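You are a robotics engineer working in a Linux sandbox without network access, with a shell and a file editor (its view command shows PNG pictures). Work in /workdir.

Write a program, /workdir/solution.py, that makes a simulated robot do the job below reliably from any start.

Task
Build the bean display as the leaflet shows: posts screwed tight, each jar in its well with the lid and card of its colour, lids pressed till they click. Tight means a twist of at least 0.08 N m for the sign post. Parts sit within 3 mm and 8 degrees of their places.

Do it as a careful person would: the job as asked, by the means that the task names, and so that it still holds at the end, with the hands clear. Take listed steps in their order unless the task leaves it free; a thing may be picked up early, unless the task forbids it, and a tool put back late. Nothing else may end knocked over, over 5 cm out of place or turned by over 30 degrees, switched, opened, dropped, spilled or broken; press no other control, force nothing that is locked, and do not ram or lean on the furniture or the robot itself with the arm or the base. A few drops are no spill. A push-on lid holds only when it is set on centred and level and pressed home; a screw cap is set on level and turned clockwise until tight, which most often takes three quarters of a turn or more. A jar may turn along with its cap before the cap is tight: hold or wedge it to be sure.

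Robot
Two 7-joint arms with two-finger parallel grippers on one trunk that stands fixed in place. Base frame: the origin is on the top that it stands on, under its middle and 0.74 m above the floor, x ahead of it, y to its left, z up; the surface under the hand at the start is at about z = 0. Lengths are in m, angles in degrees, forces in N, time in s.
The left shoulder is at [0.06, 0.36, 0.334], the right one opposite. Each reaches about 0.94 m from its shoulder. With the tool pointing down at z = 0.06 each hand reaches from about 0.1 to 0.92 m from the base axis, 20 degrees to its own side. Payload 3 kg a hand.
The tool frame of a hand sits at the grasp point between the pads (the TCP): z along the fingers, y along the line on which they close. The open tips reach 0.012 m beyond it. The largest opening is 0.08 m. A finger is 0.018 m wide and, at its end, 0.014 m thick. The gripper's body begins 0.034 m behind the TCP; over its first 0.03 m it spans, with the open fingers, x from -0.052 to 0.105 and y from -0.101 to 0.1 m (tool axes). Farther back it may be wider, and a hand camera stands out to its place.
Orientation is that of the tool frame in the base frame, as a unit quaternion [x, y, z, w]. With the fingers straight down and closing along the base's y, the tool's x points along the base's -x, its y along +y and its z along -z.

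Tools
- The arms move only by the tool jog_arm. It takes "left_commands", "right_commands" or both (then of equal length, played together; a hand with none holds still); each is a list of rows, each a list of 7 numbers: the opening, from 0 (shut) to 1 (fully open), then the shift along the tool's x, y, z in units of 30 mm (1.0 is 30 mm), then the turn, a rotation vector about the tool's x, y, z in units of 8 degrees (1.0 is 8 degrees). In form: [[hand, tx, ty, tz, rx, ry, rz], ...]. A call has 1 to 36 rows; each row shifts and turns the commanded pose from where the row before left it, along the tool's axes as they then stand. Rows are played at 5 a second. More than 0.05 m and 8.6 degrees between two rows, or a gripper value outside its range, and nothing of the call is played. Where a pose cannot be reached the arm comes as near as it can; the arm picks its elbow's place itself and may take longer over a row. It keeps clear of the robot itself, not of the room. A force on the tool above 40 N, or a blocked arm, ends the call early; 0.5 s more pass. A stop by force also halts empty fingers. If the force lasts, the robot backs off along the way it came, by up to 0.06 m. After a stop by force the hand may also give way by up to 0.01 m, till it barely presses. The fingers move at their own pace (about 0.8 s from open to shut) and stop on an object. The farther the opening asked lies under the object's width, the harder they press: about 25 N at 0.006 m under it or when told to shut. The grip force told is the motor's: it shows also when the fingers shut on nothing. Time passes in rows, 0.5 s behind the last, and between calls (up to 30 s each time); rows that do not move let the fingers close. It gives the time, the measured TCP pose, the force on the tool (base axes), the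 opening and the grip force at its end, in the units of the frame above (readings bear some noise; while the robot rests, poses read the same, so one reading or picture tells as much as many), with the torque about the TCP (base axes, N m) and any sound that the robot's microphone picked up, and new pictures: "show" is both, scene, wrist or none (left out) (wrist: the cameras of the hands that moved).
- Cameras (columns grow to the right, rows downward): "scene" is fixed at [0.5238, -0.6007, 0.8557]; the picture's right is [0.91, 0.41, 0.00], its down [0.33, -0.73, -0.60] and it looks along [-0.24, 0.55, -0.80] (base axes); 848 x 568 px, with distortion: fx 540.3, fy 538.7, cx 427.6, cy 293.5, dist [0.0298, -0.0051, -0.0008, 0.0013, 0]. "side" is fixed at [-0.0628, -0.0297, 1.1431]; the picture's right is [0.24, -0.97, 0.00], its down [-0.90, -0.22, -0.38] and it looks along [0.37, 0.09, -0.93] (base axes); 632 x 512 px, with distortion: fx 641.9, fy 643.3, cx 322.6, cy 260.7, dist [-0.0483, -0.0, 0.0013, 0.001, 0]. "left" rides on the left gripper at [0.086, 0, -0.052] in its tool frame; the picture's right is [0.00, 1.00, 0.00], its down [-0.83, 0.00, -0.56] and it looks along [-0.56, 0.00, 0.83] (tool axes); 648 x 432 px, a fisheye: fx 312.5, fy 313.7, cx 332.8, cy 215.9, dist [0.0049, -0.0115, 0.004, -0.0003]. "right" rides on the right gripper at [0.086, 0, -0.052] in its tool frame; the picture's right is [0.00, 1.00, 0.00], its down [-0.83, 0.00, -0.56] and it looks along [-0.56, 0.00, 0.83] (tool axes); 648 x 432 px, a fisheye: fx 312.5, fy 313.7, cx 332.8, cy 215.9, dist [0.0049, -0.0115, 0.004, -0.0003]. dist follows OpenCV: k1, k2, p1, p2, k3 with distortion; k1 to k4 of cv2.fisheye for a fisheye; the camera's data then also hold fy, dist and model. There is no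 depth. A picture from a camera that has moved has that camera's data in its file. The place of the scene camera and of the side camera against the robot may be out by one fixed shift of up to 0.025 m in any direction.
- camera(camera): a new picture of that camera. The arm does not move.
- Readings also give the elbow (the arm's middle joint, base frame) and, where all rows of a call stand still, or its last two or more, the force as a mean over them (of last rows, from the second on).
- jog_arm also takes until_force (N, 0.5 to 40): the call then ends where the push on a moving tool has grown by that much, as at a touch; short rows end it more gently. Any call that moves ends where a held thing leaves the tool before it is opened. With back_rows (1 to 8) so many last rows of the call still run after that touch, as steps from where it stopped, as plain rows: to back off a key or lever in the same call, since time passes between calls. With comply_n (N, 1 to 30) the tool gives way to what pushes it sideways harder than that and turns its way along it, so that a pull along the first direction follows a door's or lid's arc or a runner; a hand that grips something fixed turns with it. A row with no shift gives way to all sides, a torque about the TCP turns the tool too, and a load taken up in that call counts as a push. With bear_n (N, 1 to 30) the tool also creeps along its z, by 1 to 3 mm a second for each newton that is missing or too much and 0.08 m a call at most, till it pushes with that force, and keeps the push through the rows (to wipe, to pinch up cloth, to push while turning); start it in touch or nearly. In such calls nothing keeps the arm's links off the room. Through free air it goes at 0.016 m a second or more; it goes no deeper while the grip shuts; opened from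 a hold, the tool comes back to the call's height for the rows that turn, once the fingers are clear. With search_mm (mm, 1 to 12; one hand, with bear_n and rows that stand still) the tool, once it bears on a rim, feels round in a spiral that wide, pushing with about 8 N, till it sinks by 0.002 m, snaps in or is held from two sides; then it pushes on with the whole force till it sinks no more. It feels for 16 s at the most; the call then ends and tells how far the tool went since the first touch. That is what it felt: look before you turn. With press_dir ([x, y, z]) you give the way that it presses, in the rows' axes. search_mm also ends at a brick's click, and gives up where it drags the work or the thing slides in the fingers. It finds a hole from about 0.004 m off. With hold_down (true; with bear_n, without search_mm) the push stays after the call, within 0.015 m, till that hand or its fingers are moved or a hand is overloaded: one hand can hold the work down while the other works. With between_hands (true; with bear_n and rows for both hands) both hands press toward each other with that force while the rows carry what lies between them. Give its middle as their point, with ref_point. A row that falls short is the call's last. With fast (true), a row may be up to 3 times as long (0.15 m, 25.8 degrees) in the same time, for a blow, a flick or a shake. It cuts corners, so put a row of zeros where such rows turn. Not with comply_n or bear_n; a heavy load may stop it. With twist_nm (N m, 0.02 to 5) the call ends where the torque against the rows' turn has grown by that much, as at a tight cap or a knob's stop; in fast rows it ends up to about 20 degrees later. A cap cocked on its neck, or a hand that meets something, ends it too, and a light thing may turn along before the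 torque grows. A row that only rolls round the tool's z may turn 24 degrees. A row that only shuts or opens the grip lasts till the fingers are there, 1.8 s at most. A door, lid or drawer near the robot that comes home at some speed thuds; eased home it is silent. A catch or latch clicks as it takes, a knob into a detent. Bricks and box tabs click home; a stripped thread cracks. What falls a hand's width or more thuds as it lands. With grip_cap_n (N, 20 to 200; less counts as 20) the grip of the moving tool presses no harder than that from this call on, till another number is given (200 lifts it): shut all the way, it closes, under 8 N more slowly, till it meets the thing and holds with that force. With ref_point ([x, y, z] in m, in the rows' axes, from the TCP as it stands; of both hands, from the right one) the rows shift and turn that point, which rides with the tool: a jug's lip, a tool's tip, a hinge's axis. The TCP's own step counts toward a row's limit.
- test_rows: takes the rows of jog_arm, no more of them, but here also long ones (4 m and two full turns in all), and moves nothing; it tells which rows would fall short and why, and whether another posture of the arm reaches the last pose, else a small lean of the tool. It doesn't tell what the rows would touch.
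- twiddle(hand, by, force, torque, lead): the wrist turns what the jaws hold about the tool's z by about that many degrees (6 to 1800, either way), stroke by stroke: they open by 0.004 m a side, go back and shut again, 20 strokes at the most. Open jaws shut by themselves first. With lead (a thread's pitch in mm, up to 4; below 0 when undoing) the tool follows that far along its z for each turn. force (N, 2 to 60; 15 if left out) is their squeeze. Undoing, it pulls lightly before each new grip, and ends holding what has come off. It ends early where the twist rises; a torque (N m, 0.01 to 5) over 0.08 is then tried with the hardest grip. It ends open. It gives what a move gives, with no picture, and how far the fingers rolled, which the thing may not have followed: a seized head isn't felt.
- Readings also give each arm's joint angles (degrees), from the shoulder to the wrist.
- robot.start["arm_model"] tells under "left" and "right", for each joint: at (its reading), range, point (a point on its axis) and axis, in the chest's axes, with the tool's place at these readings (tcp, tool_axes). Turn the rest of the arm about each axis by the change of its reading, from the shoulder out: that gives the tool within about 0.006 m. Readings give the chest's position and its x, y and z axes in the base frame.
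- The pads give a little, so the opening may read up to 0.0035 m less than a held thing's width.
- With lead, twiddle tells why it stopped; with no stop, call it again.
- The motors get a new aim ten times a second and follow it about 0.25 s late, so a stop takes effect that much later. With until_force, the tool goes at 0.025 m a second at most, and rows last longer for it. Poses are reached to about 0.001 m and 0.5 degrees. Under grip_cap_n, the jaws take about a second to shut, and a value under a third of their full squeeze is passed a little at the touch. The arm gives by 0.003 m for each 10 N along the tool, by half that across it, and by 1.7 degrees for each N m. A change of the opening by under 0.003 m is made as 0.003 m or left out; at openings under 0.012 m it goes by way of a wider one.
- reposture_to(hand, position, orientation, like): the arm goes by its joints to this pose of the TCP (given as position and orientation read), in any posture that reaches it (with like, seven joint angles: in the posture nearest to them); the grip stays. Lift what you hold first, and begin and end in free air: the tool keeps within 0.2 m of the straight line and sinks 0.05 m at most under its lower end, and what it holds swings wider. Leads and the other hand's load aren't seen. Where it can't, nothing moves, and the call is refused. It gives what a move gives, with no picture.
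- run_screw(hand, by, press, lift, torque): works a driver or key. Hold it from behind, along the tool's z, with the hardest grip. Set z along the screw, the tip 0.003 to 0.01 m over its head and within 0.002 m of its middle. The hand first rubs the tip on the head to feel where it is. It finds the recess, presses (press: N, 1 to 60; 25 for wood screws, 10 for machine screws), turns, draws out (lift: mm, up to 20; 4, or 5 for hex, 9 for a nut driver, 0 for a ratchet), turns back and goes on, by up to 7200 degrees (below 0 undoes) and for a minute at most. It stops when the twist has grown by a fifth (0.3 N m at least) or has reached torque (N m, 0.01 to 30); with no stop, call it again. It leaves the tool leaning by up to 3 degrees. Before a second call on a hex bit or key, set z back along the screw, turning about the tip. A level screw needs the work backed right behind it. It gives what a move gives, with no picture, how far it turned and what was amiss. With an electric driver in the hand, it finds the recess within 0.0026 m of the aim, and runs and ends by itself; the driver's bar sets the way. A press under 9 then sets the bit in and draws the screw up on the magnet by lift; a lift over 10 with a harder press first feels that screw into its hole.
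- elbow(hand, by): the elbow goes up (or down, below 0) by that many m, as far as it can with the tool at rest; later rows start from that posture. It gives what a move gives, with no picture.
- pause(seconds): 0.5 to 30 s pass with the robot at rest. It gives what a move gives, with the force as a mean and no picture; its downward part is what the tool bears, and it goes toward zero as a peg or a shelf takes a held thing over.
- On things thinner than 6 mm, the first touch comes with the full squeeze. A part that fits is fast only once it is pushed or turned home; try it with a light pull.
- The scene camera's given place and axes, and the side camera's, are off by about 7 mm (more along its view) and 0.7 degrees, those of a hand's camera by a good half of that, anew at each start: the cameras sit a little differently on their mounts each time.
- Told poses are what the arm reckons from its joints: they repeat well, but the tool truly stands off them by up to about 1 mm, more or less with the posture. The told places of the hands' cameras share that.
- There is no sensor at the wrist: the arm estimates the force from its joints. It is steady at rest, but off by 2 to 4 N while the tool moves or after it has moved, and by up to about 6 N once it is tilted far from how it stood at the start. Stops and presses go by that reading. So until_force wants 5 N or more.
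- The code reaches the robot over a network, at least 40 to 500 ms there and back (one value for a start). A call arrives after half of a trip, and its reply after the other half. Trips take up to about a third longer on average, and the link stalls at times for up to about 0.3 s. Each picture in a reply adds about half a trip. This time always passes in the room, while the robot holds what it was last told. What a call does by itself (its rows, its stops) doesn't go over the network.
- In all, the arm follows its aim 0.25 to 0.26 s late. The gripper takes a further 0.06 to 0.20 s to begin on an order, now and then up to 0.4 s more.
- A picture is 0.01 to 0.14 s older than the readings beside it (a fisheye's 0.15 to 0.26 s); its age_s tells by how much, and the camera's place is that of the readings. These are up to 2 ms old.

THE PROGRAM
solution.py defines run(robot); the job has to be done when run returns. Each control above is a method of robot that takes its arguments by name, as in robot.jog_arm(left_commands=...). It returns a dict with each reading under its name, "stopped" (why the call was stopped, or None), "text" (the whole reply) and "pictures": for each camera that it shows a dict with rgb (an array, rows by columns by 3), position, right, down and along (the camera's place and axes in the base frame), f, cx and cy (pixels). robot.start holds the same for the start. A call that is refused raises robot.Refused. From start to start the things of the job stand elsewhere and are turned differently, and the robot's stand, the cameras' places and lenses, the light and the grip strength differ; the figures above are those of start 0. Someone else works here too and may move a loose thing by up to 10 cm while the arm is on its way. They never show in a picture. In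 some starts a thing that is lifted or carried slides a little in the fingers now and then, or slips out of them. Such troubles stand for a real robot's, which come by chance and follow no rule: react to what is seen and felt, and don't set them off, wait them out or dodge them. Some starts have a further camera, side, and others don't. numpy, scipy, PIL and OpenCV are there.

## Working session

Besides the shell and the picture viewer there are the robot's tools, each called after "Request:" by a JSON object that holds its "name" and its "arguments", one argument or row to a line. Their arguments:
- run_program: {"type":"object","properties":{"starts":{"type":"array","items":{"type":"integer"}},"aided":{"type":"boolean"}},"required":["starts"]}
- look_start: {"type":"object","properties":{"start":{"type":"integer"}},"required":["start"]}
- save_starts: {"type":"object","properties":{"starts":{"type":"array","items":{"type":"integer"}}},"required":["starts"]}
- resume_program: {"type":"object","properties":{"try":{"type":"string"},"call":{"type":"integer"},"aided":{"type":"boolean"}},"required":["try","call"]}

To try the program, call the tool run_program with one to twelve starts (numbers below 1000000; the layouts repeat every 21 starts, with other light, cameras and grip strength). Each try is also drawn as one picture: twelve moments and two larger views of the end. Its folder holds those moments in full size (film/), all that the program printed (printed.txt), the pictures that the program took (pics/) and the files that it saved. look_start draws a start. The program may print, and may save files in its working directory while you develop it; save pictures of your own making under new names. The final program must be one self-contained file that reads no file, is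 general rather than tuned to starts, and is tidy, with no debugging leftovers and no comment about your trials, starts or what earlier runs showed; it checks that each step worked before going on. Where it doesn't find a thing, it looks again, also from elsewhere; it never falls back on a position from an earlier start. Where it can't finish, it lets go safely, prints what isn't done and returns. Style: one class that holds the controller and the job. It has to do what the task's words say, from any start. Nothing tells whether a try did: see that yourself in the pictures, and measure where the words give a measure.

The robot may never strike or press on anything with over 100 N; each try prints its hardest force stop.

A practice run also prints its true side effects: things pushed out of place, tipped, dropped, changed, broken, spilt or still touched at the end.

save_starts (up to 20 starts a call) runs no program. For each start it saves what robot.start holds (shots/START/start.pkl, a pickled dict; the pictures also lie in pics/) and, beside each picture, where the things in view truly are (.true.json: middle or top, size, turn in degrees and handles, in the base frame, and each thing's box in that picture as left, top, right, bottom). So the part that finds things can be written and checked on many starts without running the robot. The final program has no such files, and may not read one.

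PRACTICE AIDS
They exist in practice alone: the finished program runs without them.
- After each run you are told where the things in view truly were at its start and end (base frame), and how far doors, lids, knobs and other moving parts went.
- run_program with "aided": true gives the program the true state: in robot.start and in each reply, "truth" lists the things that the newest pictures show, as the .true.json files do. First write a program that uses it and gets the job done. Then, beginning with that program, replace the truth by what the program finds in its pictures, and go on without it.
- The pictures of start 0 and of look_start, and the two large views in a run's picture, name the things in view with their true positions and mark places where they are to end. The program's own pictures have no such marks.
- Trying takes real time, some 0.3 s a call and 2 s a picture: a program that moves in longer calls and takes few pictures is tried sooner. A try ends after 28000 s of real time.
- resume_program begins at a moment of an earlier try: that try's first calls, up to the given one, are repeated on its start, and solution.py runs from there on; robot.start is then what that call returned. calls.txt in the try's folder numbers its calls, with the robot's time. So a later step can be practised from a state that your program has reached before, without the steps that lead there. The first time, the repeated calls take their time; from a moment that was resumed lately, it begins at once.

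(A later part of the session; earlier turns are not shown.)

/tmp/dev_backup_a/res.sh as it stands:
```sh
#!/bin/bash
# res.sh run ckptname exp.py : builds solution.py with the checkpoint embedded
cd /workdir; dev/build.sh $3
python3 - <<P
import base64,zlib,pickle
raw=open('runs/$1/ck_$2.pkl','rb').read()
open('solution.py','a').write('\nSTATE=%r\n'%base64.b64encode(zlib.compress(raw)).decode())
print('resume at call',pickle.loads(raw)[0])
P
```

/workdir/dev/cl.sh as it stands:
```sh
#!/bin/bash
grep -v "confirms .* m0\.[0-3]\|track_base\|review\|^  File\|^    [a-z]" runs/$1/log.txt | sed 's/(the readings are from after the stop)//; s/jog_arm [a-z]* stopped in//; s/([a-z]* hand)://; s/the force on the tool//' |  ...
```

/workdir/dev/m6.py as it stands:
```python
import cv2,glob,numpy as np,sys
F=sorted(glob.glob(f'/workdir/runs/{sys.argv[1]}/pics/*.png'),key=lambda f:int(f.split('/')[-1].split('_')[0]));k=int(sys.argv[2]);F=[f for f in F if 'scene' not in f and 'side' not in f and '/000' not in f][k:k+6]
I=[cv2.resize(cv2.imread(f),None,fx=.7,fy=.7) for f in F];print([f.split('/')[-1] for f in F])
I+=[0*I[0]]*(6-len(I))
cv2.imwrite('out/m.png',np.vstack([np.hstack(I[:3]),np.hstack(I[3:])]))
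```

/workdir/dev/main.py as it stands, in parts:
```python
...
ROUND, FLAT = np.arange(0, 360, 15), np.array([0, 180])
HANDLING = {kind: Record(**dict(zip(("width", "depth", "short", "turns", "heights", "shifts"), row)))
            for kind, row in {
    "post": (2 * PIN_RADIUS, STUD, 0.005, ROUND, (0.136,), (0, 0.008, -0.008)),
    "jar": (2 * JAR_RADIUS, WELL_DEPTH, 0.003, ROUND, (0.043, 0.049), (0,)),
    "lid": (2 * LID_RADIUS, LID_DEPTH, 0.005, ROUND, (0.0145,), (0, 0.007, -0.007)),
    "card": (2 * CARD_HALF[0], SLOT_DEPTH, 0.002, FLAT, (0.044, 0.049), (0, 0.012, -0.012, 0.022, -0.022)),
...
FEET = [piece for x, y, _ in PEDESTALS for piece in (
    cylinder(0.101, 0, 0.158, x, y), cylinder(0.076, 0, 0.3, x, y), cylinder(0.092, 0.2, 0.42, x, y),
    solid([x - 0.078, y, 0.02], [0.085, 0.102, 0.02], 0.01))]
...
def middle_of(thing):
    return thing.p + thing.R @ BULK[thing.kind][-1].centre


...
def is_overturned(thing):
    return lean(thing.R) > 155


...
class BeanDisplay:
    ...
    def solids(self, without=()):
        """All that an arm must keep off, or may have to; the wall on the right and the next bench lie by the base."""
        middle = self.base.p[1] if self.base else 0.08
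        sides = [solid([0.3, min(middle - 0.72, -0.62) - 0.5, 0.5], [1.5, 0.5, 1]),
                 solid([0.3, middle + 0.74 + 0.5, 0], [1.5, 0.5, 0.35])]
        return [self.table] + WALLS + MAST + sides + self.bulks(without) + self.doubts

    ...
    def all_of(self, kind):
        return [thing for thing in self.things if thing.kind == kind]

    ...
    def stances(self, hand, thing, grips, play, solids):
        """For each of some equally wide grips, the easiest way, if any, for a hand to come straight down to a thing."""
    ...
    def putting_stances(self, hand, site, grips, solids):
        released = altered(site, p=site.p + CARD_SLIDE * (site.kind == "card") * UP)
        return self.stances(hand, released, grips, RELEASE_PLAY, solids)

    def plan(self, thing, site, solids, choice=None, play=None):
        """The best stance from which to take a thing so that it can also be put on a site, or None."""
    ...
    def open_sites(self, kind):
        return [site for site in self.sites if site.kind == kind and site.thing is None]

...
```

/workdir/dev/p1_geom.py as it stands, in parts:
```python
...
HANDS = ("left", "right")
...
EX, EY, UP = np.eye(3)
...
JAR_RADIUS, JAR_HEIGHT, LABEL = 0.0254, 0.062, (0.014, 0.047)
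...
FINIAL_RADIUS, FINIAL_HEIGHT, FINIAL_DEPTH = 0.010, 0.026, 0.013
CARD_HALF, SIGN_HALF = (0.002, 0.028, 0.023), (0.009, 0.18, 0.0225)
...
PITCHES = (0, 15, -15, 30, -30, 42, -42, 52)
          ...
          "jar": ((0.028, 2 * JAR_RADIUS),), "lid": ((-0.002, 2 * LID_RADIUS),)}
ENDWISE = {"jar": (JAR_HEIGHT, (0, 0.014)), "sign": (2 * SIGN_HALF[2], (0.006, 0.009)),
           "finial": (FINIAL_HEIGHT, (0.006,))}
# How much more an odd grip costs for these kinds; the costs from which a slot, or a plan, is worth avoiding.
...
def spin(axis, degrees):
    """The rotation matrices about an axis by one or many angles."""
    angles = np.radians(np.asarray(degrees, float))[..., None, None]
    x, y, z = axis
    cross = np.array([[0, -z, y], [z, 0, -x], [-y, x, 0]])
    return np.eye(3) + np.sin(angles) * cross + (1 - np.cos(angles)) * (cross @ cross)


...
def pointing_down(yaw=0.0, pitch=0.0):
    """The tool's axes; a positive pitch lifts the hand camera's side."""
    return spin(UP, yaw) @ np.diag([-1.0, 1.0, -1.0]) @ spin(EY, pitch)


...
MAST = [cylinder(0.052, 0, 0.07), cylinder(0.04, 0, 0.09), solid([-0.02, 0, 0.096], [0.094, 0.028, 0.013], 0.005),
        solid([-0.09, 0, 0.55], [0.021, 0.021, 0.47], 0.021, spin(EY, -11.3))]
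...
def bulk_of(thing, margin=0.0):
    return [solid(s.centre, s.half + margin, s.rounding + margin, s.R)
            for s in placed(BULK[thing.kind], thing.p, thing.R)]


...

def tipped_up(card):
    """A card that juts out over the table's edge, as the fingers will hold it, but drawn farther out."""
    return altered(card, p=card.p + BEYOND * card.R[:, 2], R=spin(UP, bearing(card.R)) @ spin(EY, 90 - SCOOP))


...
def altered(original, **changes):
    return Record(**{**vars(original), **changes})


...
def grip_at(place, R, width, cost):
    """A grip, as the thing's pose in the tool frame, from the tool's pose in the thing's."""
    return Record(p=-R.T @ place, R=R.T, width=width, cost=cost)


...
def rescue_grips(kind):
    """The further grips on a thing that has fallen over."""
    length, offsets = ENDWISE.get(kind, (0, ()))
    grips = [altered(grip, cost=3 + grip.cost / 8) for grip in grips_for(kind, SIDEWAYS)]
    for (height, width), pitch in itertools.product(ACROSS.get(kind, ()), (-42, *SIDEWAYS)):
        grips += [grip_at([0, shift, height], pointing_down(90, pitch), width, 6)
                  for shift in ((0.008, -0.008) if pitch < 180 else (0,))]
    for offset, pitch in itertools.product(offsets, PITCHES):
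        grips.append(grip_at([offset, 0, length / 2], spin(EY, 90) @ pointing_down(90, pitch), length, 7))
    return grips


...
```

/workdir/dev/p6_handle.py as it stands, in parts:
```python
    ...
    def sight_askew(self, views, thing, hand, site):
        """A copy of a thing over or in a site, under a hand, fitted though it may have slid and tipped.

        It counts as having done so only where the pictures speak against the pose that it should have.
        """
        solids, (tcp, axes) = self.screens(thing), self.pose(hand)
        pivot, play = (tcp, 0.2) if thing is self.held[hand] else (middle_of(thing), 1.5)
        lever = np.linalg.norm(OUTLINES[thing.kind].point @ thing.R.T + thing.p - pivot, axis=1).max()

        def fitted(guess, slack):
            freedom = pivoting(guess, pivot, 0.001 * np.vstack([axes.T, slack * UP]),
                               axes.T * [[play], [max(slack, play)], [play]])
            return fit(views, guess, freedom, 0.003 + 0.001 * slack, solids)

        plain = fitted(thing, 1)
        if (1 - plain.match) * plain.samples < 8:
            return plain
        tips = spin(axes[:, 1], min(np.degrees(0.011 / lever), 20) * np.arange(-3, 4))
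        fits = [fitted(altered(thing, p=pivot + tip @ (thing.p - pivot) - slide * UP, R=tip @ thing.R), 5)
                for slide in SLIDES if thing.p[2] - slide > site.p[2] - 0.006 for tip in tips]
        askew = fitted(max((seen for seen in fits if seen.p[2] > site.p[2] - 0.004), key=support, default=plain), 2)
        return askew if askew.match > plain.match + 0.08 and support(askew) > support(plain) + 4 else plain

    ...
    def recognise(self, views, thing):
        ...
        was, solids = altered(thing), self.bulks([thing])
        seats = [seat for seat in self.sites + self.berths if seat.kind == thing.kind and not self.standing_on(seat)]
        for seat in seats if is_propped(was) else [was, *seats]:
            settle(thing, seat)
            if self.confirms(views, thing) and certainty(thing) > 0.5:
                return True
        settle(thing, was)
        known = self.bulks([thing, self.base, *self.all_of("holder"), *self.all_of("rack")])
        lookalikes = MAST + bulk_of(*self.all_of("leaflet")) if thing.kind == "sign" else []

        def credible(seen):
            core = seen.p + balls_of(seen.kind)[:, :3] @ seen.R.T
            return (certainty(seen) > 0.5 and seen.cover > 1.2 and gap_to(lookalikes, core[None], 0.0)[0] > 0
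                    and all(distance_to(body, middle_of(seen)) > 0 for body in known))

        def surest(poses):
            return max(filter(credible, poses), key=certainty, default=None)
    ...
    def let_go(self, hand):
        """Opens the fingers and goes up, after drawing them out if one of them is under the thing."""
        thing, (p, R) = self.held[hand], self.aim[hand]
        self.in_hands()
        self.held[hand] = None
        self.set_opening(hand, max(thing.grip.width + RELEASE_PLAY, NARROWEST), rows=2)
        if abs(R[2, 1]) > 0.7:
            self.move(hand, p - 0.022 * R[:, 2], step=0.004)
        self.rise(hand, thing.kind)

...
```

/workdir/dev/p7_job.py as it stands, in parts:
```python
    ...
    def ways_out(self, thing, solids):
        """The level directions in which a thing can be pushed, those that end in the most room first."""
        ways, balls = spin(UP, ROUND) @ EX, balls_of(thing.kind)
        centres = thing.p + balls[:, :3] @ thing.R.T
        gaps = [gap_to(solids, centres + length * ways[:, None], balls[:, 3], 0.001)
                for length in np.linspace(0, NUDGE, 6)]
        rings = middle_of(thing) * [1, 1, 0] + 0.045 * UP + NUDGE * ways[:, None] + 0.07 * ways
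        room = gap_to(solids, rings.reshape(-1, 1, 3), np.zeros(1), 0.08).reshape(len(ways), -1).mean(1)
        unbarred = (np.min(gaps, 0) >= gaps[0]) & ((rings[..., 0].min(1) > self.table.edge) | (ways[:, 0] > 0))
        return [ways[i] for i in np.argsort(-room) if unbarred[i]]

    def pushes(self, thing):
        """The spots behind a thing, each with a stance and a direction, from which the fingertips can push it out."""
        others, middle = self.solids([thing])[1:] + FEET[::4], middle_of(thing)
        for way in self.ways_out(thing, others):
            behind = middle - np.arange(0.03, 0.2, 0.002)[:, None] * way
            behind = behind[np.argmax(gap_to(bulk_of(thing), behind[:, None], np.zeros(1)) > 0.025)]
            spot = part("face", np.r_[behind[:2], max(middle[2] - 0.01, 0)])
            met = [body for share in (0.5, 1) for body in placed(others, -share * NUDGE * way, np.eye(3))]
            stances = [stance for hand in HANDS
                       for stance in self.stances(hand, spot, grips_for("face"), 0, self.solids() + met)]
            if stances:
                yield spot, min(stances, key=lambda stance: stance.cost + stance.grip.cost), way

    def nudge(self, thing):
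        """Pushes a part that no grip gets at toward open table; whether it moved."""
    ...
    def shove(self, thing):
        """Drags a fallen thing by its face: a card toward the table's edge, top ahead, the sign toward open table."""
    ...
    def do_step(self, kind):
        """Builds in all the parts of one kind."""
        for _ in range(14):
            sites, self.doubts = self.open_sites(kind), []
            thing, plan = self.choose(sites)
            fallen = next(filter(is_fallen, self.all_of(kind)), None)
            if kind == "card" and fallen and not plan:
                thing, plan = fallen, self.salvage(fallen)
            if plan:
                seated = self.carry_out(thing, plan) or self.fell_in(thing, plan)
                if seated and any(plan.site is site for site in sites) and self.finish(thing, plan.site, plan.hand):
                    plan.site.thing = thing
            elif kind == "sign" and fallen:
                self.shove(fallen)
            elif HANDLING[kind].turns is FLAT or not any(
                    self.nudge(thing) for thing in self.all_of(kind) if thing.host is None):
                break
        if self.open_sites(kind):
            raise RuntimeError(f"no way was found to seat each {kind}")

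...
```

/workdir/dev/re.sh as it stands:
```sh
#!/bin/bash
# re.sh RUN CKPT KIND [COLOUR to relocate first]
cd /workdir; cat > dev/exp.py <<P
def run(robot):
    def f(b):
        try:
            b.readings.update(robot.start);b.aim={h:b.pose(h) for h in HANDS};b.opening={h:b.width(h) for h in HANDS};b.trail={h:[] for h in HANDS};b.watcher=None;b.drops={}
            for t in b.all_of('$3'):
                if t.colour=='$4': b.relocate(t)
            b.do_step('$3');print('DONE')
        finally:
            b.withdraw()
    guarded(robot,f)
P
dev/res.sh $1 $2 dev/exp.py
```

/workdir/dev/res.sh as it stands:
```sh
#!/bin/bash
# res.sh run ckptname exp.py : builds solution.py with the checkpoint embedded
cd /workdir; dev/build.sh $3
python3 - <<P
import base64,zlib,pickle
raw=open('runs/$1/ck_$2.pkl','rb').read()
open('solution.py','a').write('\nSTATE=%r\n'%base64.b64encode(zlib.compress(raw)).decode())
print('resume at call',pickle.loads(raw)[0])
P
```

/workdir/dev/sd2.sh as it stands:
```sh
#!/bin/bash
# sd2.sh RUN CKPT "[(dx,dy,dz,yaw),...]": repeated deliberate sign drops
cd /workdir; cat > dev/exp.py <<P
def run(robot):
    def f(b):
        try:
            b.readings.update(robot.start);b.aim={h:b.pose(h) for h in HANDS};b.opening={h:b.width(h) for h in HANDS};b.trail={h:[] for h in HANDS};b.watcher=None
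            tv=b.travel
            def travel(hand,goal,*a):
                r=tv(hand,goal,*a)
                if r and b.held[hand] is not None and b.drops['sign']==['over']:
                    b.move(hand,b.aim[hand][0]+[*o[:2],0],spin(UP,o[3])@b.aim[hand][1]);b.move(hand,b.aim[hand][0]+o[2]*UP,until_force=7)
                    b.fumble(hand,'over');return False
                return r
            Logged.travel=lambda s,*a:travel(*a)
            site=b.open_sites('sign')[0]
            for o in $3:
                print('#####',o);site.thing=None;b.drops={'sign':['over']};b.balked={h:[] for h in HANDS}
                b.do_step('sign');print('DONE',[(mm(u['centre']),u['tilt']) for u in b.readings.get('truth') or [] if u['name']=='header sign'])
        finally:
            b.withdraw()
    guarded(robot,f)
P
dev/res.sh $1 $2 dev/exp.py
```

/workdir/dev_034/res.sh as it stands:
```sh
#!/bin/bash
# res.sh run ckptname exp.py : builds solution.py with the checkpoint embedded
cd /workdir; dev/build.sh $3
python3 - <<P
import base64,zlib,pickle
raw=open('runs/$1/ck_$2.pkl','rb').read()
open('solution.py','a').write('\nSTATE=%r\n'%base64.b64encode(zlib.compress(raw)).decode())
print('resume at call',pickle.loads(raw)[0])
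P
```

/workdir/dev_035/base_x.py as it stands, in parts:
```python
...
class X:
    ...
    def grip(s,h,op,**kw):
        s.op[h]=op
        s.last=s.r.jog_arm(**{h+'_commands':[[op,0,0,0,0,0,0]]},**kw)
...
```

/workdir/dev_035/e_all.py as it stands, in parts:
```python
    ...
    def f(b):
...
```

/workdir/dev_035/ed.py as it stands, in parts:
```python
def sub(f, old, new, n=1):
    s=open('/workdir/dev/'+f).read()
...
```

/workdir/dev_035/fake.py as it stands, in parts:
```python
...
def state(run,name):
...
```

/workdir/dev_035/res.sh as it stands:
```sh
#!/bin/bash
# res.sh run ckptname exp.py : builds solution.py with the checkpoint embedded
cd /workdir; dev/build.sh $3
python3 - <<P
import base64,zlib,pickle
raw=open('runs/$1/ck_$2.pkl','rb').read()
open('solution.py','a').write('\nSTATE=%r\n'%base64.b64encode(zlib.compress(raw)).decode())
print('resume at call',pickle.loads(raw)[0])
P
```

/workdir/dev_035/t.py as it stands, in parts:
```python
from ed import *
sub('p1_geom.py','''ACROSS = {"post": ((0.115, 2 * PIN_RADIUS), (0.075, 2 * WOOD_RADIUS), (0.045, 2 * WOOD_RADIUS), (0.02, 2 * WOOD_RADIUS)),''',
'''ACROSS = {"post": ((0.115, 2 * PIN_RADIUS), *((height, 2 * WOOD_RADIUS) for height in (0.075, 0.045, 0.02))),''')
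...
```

```bash
cd /workdir/dev; python3 m6.py 069_start159 3; python3 - <<'P'
from ed import *
sub('p7_job.py','''        """The level directions in which a thing can be pushed, those that end in the most room first."""
''','''        """The level directions in which a thing can be pushed, the sign only broadside; the roomiest first."""
''')
sub('p7_job.py','''        return [ways[i] for i in np.argsort(-room) if unbarred[i]]
''','''        unbarred &= (thing.kind != "sign") | (np.abs(ways @ thing.R[:, 1]) < 0.3)
        return [ways[i] for i in np.argsort(-room) if unbarred[i]]
''')
sub('p7_job.py','''        """The spots behind a thing, each with a stance and a direction, from which the fingertips can push it out."""
        others, middle = self.solids([thing])[1:] + FEET[::4], middle_of(thing)
''','''        """The spots behind a thing, each with a stance and a direction, from which the fingertips can push it out.

        The sign is pushed high up, so that it comes to lie flat.
        """
        others, middle = self.solids([thing])[1:] + FEET[::4], middle_of(thing)
        height = middle[2] + 0.012 if thing.kind == "sign" else max(middle[2] - 0.01, 0)
''')
sub('p7_job.py','np.r_[behind[:2], max(middle[2] - 0.01, 0)])','np.r_[behind[:2], height])')
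sub('p7_job.py','''            elif kind == "sign" and fallen:
                self.shove(fallen)
            elif HANDLING[kind].turns is FLAT or not any(
                    self.nudge(thing) for thing in self.all_of(kind) if thing.host is None):
''','''            elif kind == "sign" and fallen and not is_overturned(fallen):
                self.shove(fallen)
            elif kind == "card" or not any(self.nudge(thing) for thing in self.all_of(kind) if thing.host is None):
''')
P
cd ..; dev/re.sh 069_start159 605 sign; grep -n "" runs/069_start159/calls.txt | sed -n '1,3p;604,607p' | cut -c1-120
```

```text
['656_right.png', '658_right.png', '661_right.png', '675_right.png', '677_right.png', '679_right.png']
resume at call 605
1:1 1.2 s jog_arm
2:2 2.2 s jog_arm
3:3 3.8 s reposture_to
604:604 1377.1 s reposture_to
605:605 1378.1 s jog_arm
606:606 1382.8 s jog_arm
607:607 1384.2 s reposture_to
```

View /workdir/dev/out/m.png

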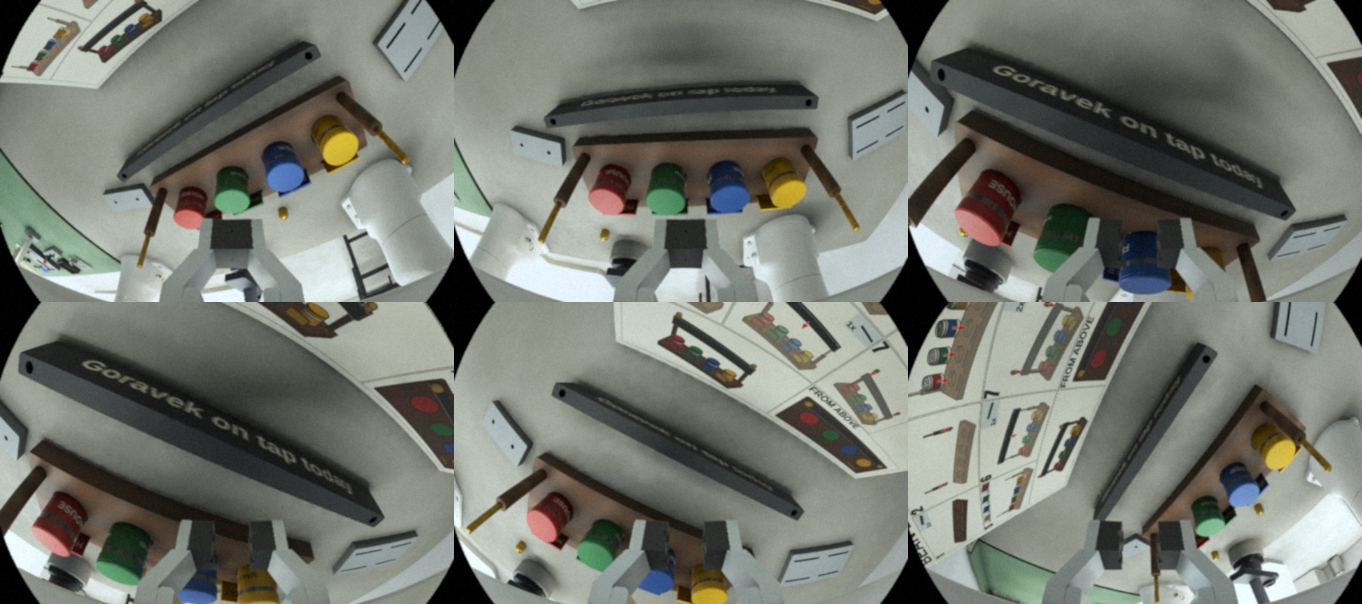

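```bash
cd /workdir; sed -i "s|^                print('#####',o);site.thing=None;b.drops={'sign':\['over'\]};b.balked={h:\[\] for h in HANDS}|&\n                if o=='flip': t=b.all_of('sign')[0];t.face=np.flip(t.face).copy();settle(t,centred_at(t,middle_of(t),t.R@spin(EY,180)));b.drops={'sign':[]}|" dev/sd2.sh; dev/sd2.sh 063_start159 580 "['flip',(-0.012,0,0,0),(0.025,0,0,0),(0.0,0.0,0,4),(0.012,0,0,0),(0.0,0.02,0,-2)]"; cat > dev/cl2.sh <<'S'
#!/bin/bash
dev/cl.sh $1 | grep -v "SHORT\|STOW\|RELOCATE\|heard\|CARRY_OUT\|looking\|seen_in\|{'clock\|confirms\|FORCE\|rubbed\|finish v\|~\^" | sed 's/array//g; s/-> \[.*123[. 0-9]*\] \([lr]\)/\1/'
S
chmod +x dev/cl2.sh
```

```text
resume at call 580
```

Request:
{"name": "resume_program", "arguments": {
  "try": "063_start159",
  "call": 580,
  "aided": true
}}

```text
start 159: the program ran to its end; ended at 2026 s after 171 calls; force stops 0; side effects: none; picture: runs/070_start159/film.png
truly, at the start (base frame, m): house blend jar middle [0.457, 0.09, 0.031], turned 124.0 degrees; house blend card middle [0.35, -0.543, 0.028], turned -63.0 degrees; highland coffee jar middle [0.456, -0.114, 0.031], turned 12.0 degrees; highland coffee card middle [0.314, -0.472, 0.028], turned -63.0 degrees; filter coffee jar middle [0.449, -0.031, 0.031], turned 24.0 degrees; filter coffee card middle [0.4, -0.518, 0.028], turned -63.0 degrees; valley coffee jar middle [0.142, 0.233, 0.031], turned 55.0 degrees; valley coffee card middle [0.364, -0.447, 0.028], turned -63.0 degrees; brass finial middle [0.078, 0.048, 0.013], turned 120.0 degrees; brass finial middle [0.119, -0.145, 0.013], turned -122.0 degrees; header sign middle [0.375, -0.192, 0.023], turned -90.0 degrees; jar lid middle [0.23, -0.498, 0.008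], turned 72.0 degrees; jar lid middle [0.127, -0.212, 0.008], turned 47.0 degrees; jar lid middle [0.222, -0.415, 0.008], turned -14.0 degrees; jar lid middle [0.445, -0.233, 0.008], turned -41.0 degrees; sign post middle [0.32, 0.148, 0.09], turned -105.0 degrees
truly, at the end (base frame, m): house blend jar middle [0.265, -0.026, 0.045], turned -129.0 degrees; house blend card middle [0.214, -0.029, 0.037], turned -88.0 degrees; highland coffee jar middle [0.267, -0.109, 0.045], turned 14.0 degrees; highland coffee card middle [0.217, -0.112, 0.037], turned 92.0 degrees; filter coffee jar middle [0.271, -0.195, 0.045], turned 27.0 degrees; filter coffee card middle [0.22, -0.196, 0.037], turned 92.0 degrees; valley coffee jar middle [0.276, -0.278, 0.045], turned 170.0 degrees; valley coffee card middle [0.224, -0.281, 0.037], turned 92.0 degrees; brass finial middle [0.078, 0.048, 0.013], turned 120.0 degrees; brass finial middle [0.112, -0.146, 0.013], turned -123.0 degrees; header sign middle [0.178, -0.13, 0.009], turned -88.0 degrees; jar lid middle [0.265, -0.026, 0.074], turned -95.0 degrees; jar lid middle [0.267, -0.109, 0.074], turned 63.0 degrees; jar lid middle [0.271, -0.195, 0.074], turned 63.0 degrees; jar lid middle [0.276, -0.278, 0.074], turned 137.0 degrees; sign post middle [0.304, 0.014, 0.1], turned -111.0 degrees
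RuntimeError: a part lies flat where it cannot be slid away
35 pics; 751 calls; cpu 476 clock 2026.4 MB 220
```

```bash
cd /workdir && dev/cl2.sh 070_start159
```

```text
##### flip
-- ckpt 580 NUDGE sign [ 375.7 -192.    22.5] [ 0.  0. -1.]
   FOUND [ 50.1   0.3 -36. ] lean 90.0 0.08
   NUDGED True [ 403.3 -191.7    9. ]
-- ckpt 605 == sign [ 425.8 -191.7    9. ] right pitch 0 grip [ 9.   0.  22.5] cost 10.3 t=1413 cpu=67
      #6 take_aim v2 m0.68 c1.07 d[-0.5  0.  -0. ] r0.2 lean0.2 TRUE[-1.1 -0.9 -0.3] t180
   [625] lower True off [-0.3 -0.3 -0.1] F [ 0.9 -0.1  2.1] w 0.0447
DONE [(([ 309., -152.,  146.]), 180)]
##### (-0.012, 0, 0, 0)
-- ckpt 632 == sign [ 311.5 -150.7  123. ] left pitch 0 grip [ 0.  0. 38.] cost 1.9 t=1498 cpu=74
   TEST DROP sign over [ 300.2 -151.2  273.4]
   FOUND [-12.6  -3.4  -8.1] lean 61.0 0.09
-- ckpt 670 SHOVE from [ 307.3 -154.5    2.8] -1.0 tilt 29.0 TRUE[-87.3 -41.5  34.2]
  stroke right pitch 28 6 of 6 by [55.  0.  0.] turn 0.0 cost -5.8 [  28.    3.    8.  153.   12.   51. -169.]
   FOUND [-130.5   27.6   17.1] lean 90.0 0.12
-- ckpt 727 SHOVE from [ 144.5 -130.2    9. ] -169.0 tilt 0.0 TRUE[72.5 18.2 28. ]
  stroke left pitch 0 4 of 6 by [36.7  0.   0. ] turn 0.0 cost -4.1 [ 80.  18.   0. 138.  -0.  24.  80.]
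   FOUND [-3.7 -2.6  0. ] lean 90.0 0.07
-- ckpt 750 SHOVE from [ 177.8 -129.6    9. ] -178.0 tilt 0.0 TRUE[39.2 17.6 28. ]
Traceback (most recent call last):
RuntimeError: a part lies flat where it cannot be slid away
```

```bash
cd /workdir/dev; python3 m6.py 070_start159 13
```

```text
['705_left.png', '707_left.png', '713_right.png', '716_right.png', '721_left.png', '726_right.png']
```

View /workdir/dev/out/m.png

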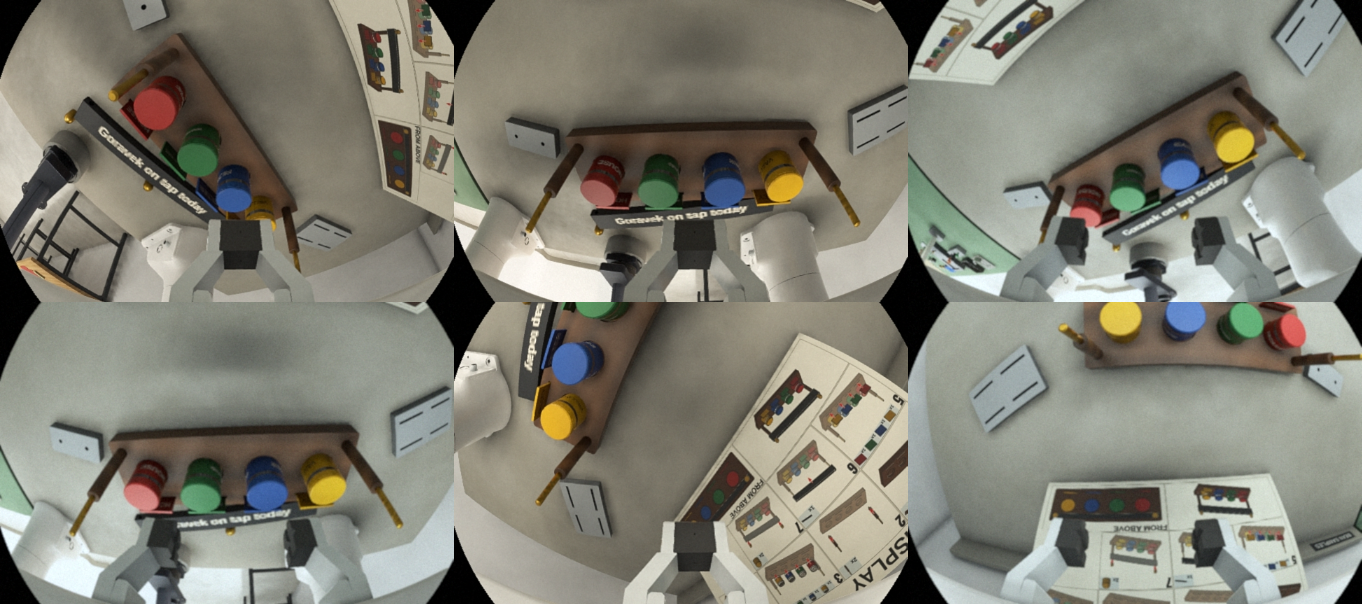

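```bash
cd /workdir/dev; python3 - <<'P'
from ed import *
sub('p6_handle.py','''lookalikes = MAST + bulk_of(*self.all_of("leaflet")) if''','''lookalikes = MAST + bulk_of(self.base) + bulk_of(*self.all_of("leaflet")) if''')
sub('p1_geom.py','''ENDWISE = {"jar": (JAR_HEIGHT, (0, 0.014)), "sign": (2 * SIGN_HALF[2], (0.006, 0.009)),
           "finial": (FINIAL_HEIGHT, (0.006,))}''','''ENDWISE = {"jar": (JAR_HEIGHT, ((0, 0), (0.014, 0))), "finial": (FINIAL_HEIGHT, ((0.006, 0),)),
           "sign": (2 * SIGN_HALF[2], tuple(itertools.product((0.006, 0.009), (0, 0.025, -0.025))))}''')
sub('p1_geom.py','''    for offset, pitch in itertools.product(offsets, PITCHES):
        grips.append(grip_at([offset, 0, length / 2], spin(EY, 90) @ pointing_down(90, pitch), length, 7))
''','''    for (x, y), pitch in itertools.product(offsets, PITCHES):
        grips.append(grip_at([x, y, length / 2], spin(EY, 90) @ pointing_down(90, pitch), length, 7 + 80 * abs(y)))
''')
P
cd ..; dev/build.sh dev/e_all.py; cd dev; python3 - <<'P'
from fake import *
b=state('070_start159','727');t=b.all_of('sign')[0];site=b.open_sites('sign')[0]
pl=b.plan(t,site,b.solids([t]));print(pl and (pl.hand,pl.cost,pl.grip.p))
G=[g for g in rescue_grips('sign') if g.width>.03]
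for h in HANDS:
  for play in(.016,.008): print(h,play,len(b.stances(h,t,G,play,b.solids([t])+bulk_of(t))),len(b.putting_stances(h,site,G,b.solids([t]))))
print([f.p for f in b.all_of('finial')],b.base.p)
P
```

```text
None
left 0.016 0 17
left 0.008 0 17
right 0.016 0 30
right 0.008 0 30
[array([ 0.12, -0.14,  0.  ]), array([0.08, 0.05, 0.  ])] [ 0.27 -0.15  0.  ]
```

```bash
cd /workdir/dev; python3 - <<'P'
from ed import *
sub('p1_geom.py','''ENDWISE = {"jar": (JAR_HEIGHT, ((0, 0), (0.014, 0))), "finial": (FINIAL_HEIGHT, ((0.006, 0),)),
           "sign": (2 * SIGN_HALF[2], tuple(itertools.product((0.006, 0.009), (0, 0.025, -0.025))))}''','''ENDWISE = {"jar": (JAR_HEIGHT, (0, 0.014)), "sign": (2 * SIGN_HALF[2], (0.006, 0.009)),
           "finial": (FINIAL_HEIGHT, (0.006,))}''')
sub('p1_geom.py','''    for (x, y), pitch in itertools.product(offsets, PITCHES):
        grips.append(grip_at([x, y, length / 2], spin(EY, 90) @ pointing_down(90, pitch), length, 7 + 80 * abs(y)))
''','''    for offset, pitch in itertools.product(offsets, PITCHES):
        grips.append(grip_at([offset, 0, length / 2], spin(EY, 90) @ pointing_down(90, pitch), length, 7))
''')
P
cd ..; dev/sd2.sh 063_start159 580 "[(0.025,0,0,0),(0.012,0,0,0),(0.004,0.012,0,0),(0.0,0.02,0,-2),(0.0,0.0,0,4),(-0.035,0,-0.03,0)]"
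```

```text
resume at call 580
```

Request:
{"name": "resume_program", "arguments": {
  "try": "063_start159",
  "call": 580,
  "aided": true
}}

```text
start 159: the program ran to its end; ended at 1986 s after 275 calls; force stops 0; side effects: show finial on the floor; show sign was dropped, not set down; picture: runs/071_start159/film.png
truly, at the start (base frame, m): house blend jar middle [0.457, 0.09, 0.031], turned 124.0 degrees; house blend card middle [0.35, -0.543, 0.028], turned -63.0 degrees; highland coffee jar middle [0.456, -0.114, 0.031], turned 12.0 degrees; highland coffee card middle [0.314, -0.472, 0.028], turned -63.0 degrees; filter coffee jar middle [0.449, -0.031, 0.031], turned 24.0 degrees; filter coffee card middle [0.4, -0.518, 0.028], turned -63.0 degrees; valley coffee jar middle [0.142, 0.233, 0.031], turned 55.0 degrees; valley coffee card middle [0.364, -0.447, 0.028], turned -63.0 degrees; brass finial middle [0.078, 0.048, 0.013], turned 120.0 degrees; brass finial middle [0.119, -0.145, 0.013], turned -122.0 degrees; header sign middle [0.375, -0.192, 0.023], turned -90.0 degrees; jar lid middle [0.23, -0.498, 0.008], turned 72.0 degrees; jar lid middle [0.127, -0.212, 0.008], turned 47.0 degrees; jar lid middle [0.222, -0.415, 0.008], turned -14.0 degrees; jar lid middle [0.445, -0.233, 0.008], turned -41.0 degrees; sign post middle [0.32, 0.148, 0.09], turned -105.0 degrees
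truly, at the end (base frame, m): house blend jar middle [0.266, -0.026, 0.045], turned -128.0 degrees; house blend card middle [0.214, -0.029, 0.037], turned -88.0 degrees; highland coffee jar middle [0.268, -0.109, 0.045], turned 14.0 degrees; highland coffee card middle [0.217, -0.112, 0.037], turned 92.0 degrees; filter coffee jar middle [0.271, -0.195, 0.045], turned 26.0 degrees; filter coffee card middle [0.22, -0.196, 0.037], turned 92.0 degrees; valley coffee jar middle [0.274, -0.278, 0.045], turned 169.0 degrees; valley coffee card middle [0.224, -0.281, 0.037], turned 92.0 degrees; brass finial middle [0.078, 0.048, 0.013], turned 120.0 degrees; header sign middle [0.126, -0.253, 0.023], turned 125.0 degrees; jar lid middle [0.266, -0.026, 0.074], turned -94.0 degrees; jar lid middle [0.268, -0.109, 0.074], turned 63.0 degrees; jar lid middle [0.271, -0.195, 0.074], turned 63.0 degrees; jar lid middle [0.274, -0.278, 0.074], turned 136.0 degrees; sign post middle [0.304, 0.014, 0.1], turned -111.0 degrees; sign post middle [0.316, -0.316, 0.1], turned -126.0 degrees
RuntimeError: no way was found to seat each sign
48 pics; 855 calls; cpu 201 clock 1986.2 MB 217
```

```bash
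cd /workdir && dev/cl2.sh 071_start159
```

```text
##### (0.025, 0, 0, 0)
-- ckpt 580 == sign [ 375.7 -192.     0. ] right pitch 0 grip [ 0.   0.  49.5] cost 4.9 t=1333 cpu=1
   TEST DROP sign over [ 334.7 -150.1  284.9]
   FOUND [13.3  0.3  9. ] lean 90.0 0.11
-- ckpt 610 SHOVE from [ 370.4 -148.3    9. ] 5.0 tilt 0.0 TRUE[-150.4  -47.7   28. ]
  stroke right pitch 0 6 of 6 by [55.  0.  0.] turn 0.0 cost -6.9 [  34.    4.   -0.  161.   -0.   15. -161.]
-- ckpt 629 == sign [ 402.2 -151.1    9. ] right pitch 0 grip [ 9.   0.  22.5] cost 9.0 t=1447 cpu=41
      #9 take_aim v2 m0.73 c1.20 d[-4.2 -0.4 -1.2] r0.8 lean0.4 TRUE[-2.3  0.8  0.8] t0
1488 s: the sign has slid in the fingers
      #11 take_aim v2 m0.86 c1.03 d[-0.8  0.2  0.6] r0.1 lean0.1 TRUE[-1.5  0.4  1.2] t0
   [663] lower True off [-0.5  0.5 -0.5] F [-1.1  0.2  2.1] w 0.0447
DONE [(([ 309., -150.,  146.]), 0)]
##### (0.012, 0, 0, 0)
-- ckpt 670 == sign [ 310.6 -150.5  123. ] left pitch 0 grip [ 0.  0. 38.] cost 1.8 t=1536 cpu=57
   TEST DROP sign over [ 322.2 -150.3  273.4]
   FOUND [131.   18.7   9. ] lean 90.0 0.12
-- ckpt 697 SHOVE from [ 475.7 -131.8    9. ] -1.0 tilt 0.0 TRUE[-258.7   20.8   28. ]
  stroke right pitch 0 6 of 6 by [-53.1  14.2   0. ] turn -0.0 cost -6.9 [ 29.  15.  -0. 143.   0.  22.  14.]
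-- ckpt 714 == sign [ 398.6 -117.9    9. ] right pitch 0 grip [ 9.   0.  22.5] cost 8.7 t=1634 cpu=92
      #24 take_aim v2 m0.81 c0.99 d[-1.3  0.5 -0.3] r0.3 lean0.1 TRUE[-1.  -0.3  0.8] t0
   [736] lower True off [-0.  -0.4 -0.2] F [ 0.4 -0.1  1.3] w 0.0447
DONE [(([ 309., -151.,  146.]), 0)]
##### (0.004, 0.012, 0, 0)
-- ckpt 743 == sign [ 310.6 -150.7  123. ] left pitch 0 grip [ 0.  0. 38.] cost 1.9 t=1701 cpu=101
   TEST DROP sign over [ 314.1 -138.6  272.8]
   FOUND [46.   3.4  9. ] lean 90.0 0.09
-- ckpt 770 SHOVE from [ 382.6 -134.3    9. ] 2.0 tilt 0.0 TRUE[-165.6   23.3   28. ]
  stroke right pitch 0 6 of 6 by [55.  0.  0.] turn 0.0 cost -7.0 [  35.    6.   -0.  157.    0.   16. -175.]
   FOUND [-0.8 -0.4  0. ] lean 90.0 0.87
-- ckpt 791 == sign [ 414.7 -136.4    9. ] -> [ 397.5 -132.5    9. ] right pitch 0 grip [ 9.   0.  22.5] cost 10.1 t=1812 cpu=137
      #39 take_aim v2 m0.79 c1.04 d[-0.  -0.8 -0.4] r0.2 lean90.1 TRUE[0.3 1.1 0.5] t90
   [808] lower True off [-0.3 -0.1 -0.3] F [-2.3  0.4  5. ] w 0.0447
-- ckpt 812 == sign [ 397.5 -132.5    9. ] right pitch 0 grip [ 9.   0.  22.5] cost 8.7 t=1863 cpu=142
   TRAVEL FAILED left (True,) [ 66.  -4.  19. 141. -79.  55. -26.] from [ 20. -20.   0.  70.   1.  85.  -0.] mate [ 33.  30.   3. 111.   5. 129. -85.]
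   TRAVEL FAILED left (True,) [ 39.   5.  48. 130. -63.  69.   9.] from [ 20. -20.   0.  70.   1.  85.  -0.] mate [ 33.  30.   3. 111.   5. 129. -85.]
      #44 take_aim v2 m0.34 c1.27 d[-1.2 -0.   2.3] r4.0 lean0.3 TRUE[-11.7  -2.1  -2.5] t0
1922 s: stopped in row 15  the held thing left the tool, with the sign
   [835]  row 15  the held thing left the tool [ 319.  -150.4  178.9] [-1.1  0.3  0. ]
   [835] lower False off [-0.4 -0.1 33.4] F [-1.1  0.3  0. ] w 0.0
   FOUND [-185.1 -102.5    0. ] lean 0.0 0.14
-- ckpt 853 NUDGE sign [ 125.1 -253.    22.5] [0. 0. 1.]
   NUDGED False [ 125.1 -253.    22.5]
Traceback (most recent call last):
RuntimeError: no way was found to seat each sign
```

```bash
cd /workdir/dev; python3 - <<'P'
from ed import *
sub('p1_geom.py','''def tipped_up(card):''','''def is_underhand(R):
    """Whether a tool with these axes has one finger under the other."""
    return abs(R[2, 1]) > 0.7


def tipped_up(card):''')
sub('p6_handle.py','        if abs(R[2, 1]) > 0.7:\n','        if is_underhand(R):\n')
sub('p6_handle.py','''        fits = [fitted(altered(thing, p=pivot + tip @ (thing.p - pivot) - slide * UP, R=tip @ thing.R), 5)
''','''        out = axes[:, 2] if is_underhand(axes) else -UP
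        fits = [fitted(altered(thing, p=pivot + tip @ (thing.p - pivot) + slide * out, R=tip @ thing.R), 5)
''')
P
grep -n "SCOOP\b" p*.py | head; cd ..; dev/build.sh dev/e_mix.py
```

```text
p1_geom.py:86:FACE, DRAG_FORCE, JUT, BEYOND, SCOOP_PLAY, SCOOP = 0.02, 10, 0.017, 0.014, 0.066, 30
p1_geom.py:328:    return altered(card, p=card.p + BEYOND * card.R[:, 2], R=spin(UP, bearing(card.R)) @ spin(EY, 90 - SCOOP))
```

Request:
{"name": "run_program", "arguments": {
  "starts": [163,164,165]
}}

```text
start 163: the program ran to its end; ended at 1495 s after 593 calls; force stops 0; side effects: none; picture: runs/072_start163/film.png
truly, at the start (base frame, m): house blend jar middle [0.17, 0.256, 0.031], turned -122.0 degrees; house blend card middle [0.351, -0.505, 0.028], turned -89.0 degrees; highland coffee jar middle [0.093, -0.111, 0.031], turned -126.0 degrees; highland coffee card middle [0.349, -0.425, 0.028], turned -89.0 degrees; filter coffee jar middle [0.218, 0.086, 0.031], turned -147.0 degrees; filter coffee card middle [0.407, -0.504, 0.028], turned -89.0 degrees; valley coffee jar middle [0.087, 0.053, 0.031], turned 84.0 degrees; valley coffee card middle [0.405, -0.424, 0.028], turned -89.0 degrees; brass finial middle [0.396, -0.18, 0.013], turned -76.0 degrees; brass finial middle [0.455, -0.107, 0.013], turned -56.0 degrees; header sign middle [0.358, -0.17, 0.023], turned -90.0 degrees; jar lid middle [0.242, -0.558, 0.008], turned -174.0 degrees; jar lid middle [0.412, -0.332, 0.008], turned -86.0 degrees; jar lid middle [0.251, -0.428, 0.008], turned -15.0 degrees; jar lid middle [0.382, -0.622, 0.008], turned -175.0 degrees; sign post middle [0.43, 0.057, 0.09], turned -96.0 degrees
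truly, at the end (base frame, m): house blend jar middle [0.267, -0.028, 0.045], turned -165.0 degrees; house blend card middle [0.351, -0.505, 0.028], turned -89.0 degrees; highland coffee jar middle [0.27, -0.111, 0.045], turned -65.0 degrees; highland coffee card middle [0.349, -0.425, 0.028], turned -89.0 degrees; filter coffee jar middle [0.274, -0.196, 0.045], turned -143.0 degrees; filter coffee card middle [0.407, -0.504, 0.028], turned -89.0 degrees; valley coffee jar middle [0.277, -0.278, 0.045], turned 177.0 degrees; valley coffee card middle [0.405, -0.424, 0.028], turned -89.0 degrees; brass finial middle [0.318, -0.315, 0.181], turned -14.0 degrees; brass finial middle [0.305, 0.014, 0.181], turned 83.0 degrees; header sign middle [0.311, -0.151, 0.146], turned -88.0 degrees; jar lid middle [0.267, -0.028, 0.074], turned 144.0 degrees; jar lid middle [0.27, -0.111, 0.074], turned -84.0 degrees; jar lid middle [0.274, -0.196, 0.074], turned 1.0 degrees; jar lid middle [0.277, -0.278, 0.074], turned 53.0 degrees; sign post middle [0.318, -0.316, 0.1], turned -108.0 degrees
138 pics; 593 calls; cpu 197 clock 1494.5 MB 313

start 164: the program ran to its end; ended at 1401 s after 549 calls; force stops 0; side effects: none; picture: runs/072_start164/film.png
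truly, at the start (base frame, m): house blend jar middle [0.286, 0.271, 0.031], turned 128.0 degrees; house blend card middle [0.261, -0.351, 0.028], turned -88.0 degrees; highland coffee jar middle [0.542, 0.294, 0.031], turned 151.0 degrees; highland coffee card middle [0.259, -0.271, 0.028], turned -88.0 degrees; filter coffee jar middle [0.131, 0.071, 0.031], turned -125.0 degrees; filter coffee card middle [0.317, -0.349, 0.028], turned -88.0 degrees; valley coffee jar middle [0.195, 0.23, 0.031], turned 57.0 degrees; valley coffee card middle [0.315, -0.269, 0.028], turned -88.0 degrees; brass finial middle [0.447, 0.065, 0.013], turned -65.0 degrees; brass finial middle [0.274, 0.424, 0.013], turned 25.0 degrees; header sign middle [0.367, -0.01, 0.023], turned -86.0 degrees; jar lid middle [0.458, -0.378, 0.008], turned 6.0 degrees; jar lid middle [0.441, 0.155, 0.008], turned 93.0 degrees; jar lid middle [0.166, -0.264, 0.008], turned 33.0 degrees; jar lid middle [0.448, -0.215, 0.008], turned 2.0 degrees; sign post middle [0.412, 0.322, 0.09], turned -87.0 degrees
truly, at the end (base frame, m): house blend jar middle [0.262, 0.106, 0.045], turned 113.0 degrees; house blend card middle [0.261, -0.351, 0.028], turned -88.0 degrees; highland coffee jar middle [0.262, 0.022, 0.045], turned 106.0 degrees; highland coffee card middle [0.259, -0.271, 0.028], turned -88.0 degrees; filter coffee jar middle [0.263, -0.063, 0.045], turned -124.0 degrees; filter coffee card middle [0.317, -0.349, 0.028], turned -88.0 degrees; valley coffee jar middle [0.262, -0.147, 0.045], turned 162.0 degrees; valley coffee card middle [0.315, -0.269, 0.028], turned -88.0 degrees; brass finial middle [0.302, -0.186, 0.181], turned 174.0 degrees; brass finial middle [0.302, 0.145,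 0.181], turned 173.0 degrees; header sign middle [0.302, -0.02, 0.146], turned 90.0 degrees; jar lid middle [0.262, 0.106, 0.074], turned 95.0 degrees; jar lid middle [0.262, 0.022, 0.074], turned 18.0 degrees; jar lid middle [0.263, -0.063, 0.074], turned 49.0 degrees; jar lid middle [0.262, -0.147, 0.074], turned -147.0 degrees; sign post middle [0.302, -0.186, 0.1], turned -147.0 degrees
129 pics; 548 calls; cpu 177 clock 1400.7 MB 315

start 165: the program ran to its end; ended at 1527 s after 655 calls; force stops 0; side effects: none; picture: runs/072_start165/film.png
truly, at the start (base frame, m): house blend jar middle [0.14, 0.176, 0.031], turned -15.0 degrees; house blend card middle [0.328, -0.454, 0.028], turned -92.0 degrees; highland coffee jar middle [0.493, 0.327, 0.031], turned 127.0 degrees; highland coffee card middle [0.33, -0.374, 0.028], turned -92.0 degrees; filter coffee jar middle [0.451, 0.116, 0.031], turned -112.0 degrees; filter coffee card middle [0.384, -0.455, 0.028], turned -92.0 degrees; valley coffee jar middle [0.242, 0.32, 0.031], turned -136.0 degrees; valley coffee card middle [0.386, -0.375, 0.028], turned -92.0 degrees; brass finial middle [0.402, -0.168, 0.013], turned -47.0 degrees; brass finial middle [0.514, 0.182, 0.013], turned 161.0 degrees; header sign middle [0.358, -0.07, 0.023], turned -90.0 degrees; jar lid middle [0.468, -0.492, 0.008], turned 121.0 degrees; jar lid middle [0.459, -0.086, 0.008], turned 61.0 degrees; jar lid middle [0.094, -0.081, 0.008], turned 164.0 degrees; jar lid middle [0.415, -0.234, 0.008], turned 84.0 degrees; sign post middle [0.277, 0.234, 0.09], turned -56.0 degrees
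truly, at the end (base frame, m): house blend jar middle [0.259, 0.057, 0.045], turned 15.0 degrees; house blend card middle [0.328, -0.454, 0.028], turned -92.0 degrees; highland coffee jar middle [0.26, -0.027, 0.045], turned 67.0 degrees; highland coffee card middle [0.33, -0.374, 0.028], turned -92.0 degrees; filter coffee jar middle [0.26, -0.11, 0.045], turned -124.0 degrees; filter coffee card middle [0.384, -0.455, 0.028], turned -92.0 degrees; valley coffee jar middle [0.26, -0.196, 0.045], turned -110.0 degrees; valley coffee card middle [0.386, -0.375, 0.028], turned -92.0 degrees; brass finial middle [0.299, -0.235, 0.181], turned 178.0 degrees; brass finial middle [0.3, 0.096, 0.181], turned 161.0 degrees; header sign middle [0.3, -0.07, 0.146], turned -90.0 degrees; jar lid middle [0.259, 0.057, 0.074], turned -74.0 degrees; jar lid middle [0.26, -0.027, 0.074], turned 91.0 degrees; jar lid middle [0.26, -0.11, 0.074], turned 163.0 degrees; jar lid middle [0.26, -0.196, 0.074], turned -74.0 degrees; sign post middle [0.299, 0.096, 0.1], turned -81.0 degrees
157 pics; 655 calls; cpu 189 clock 1526.8 MB 321
```

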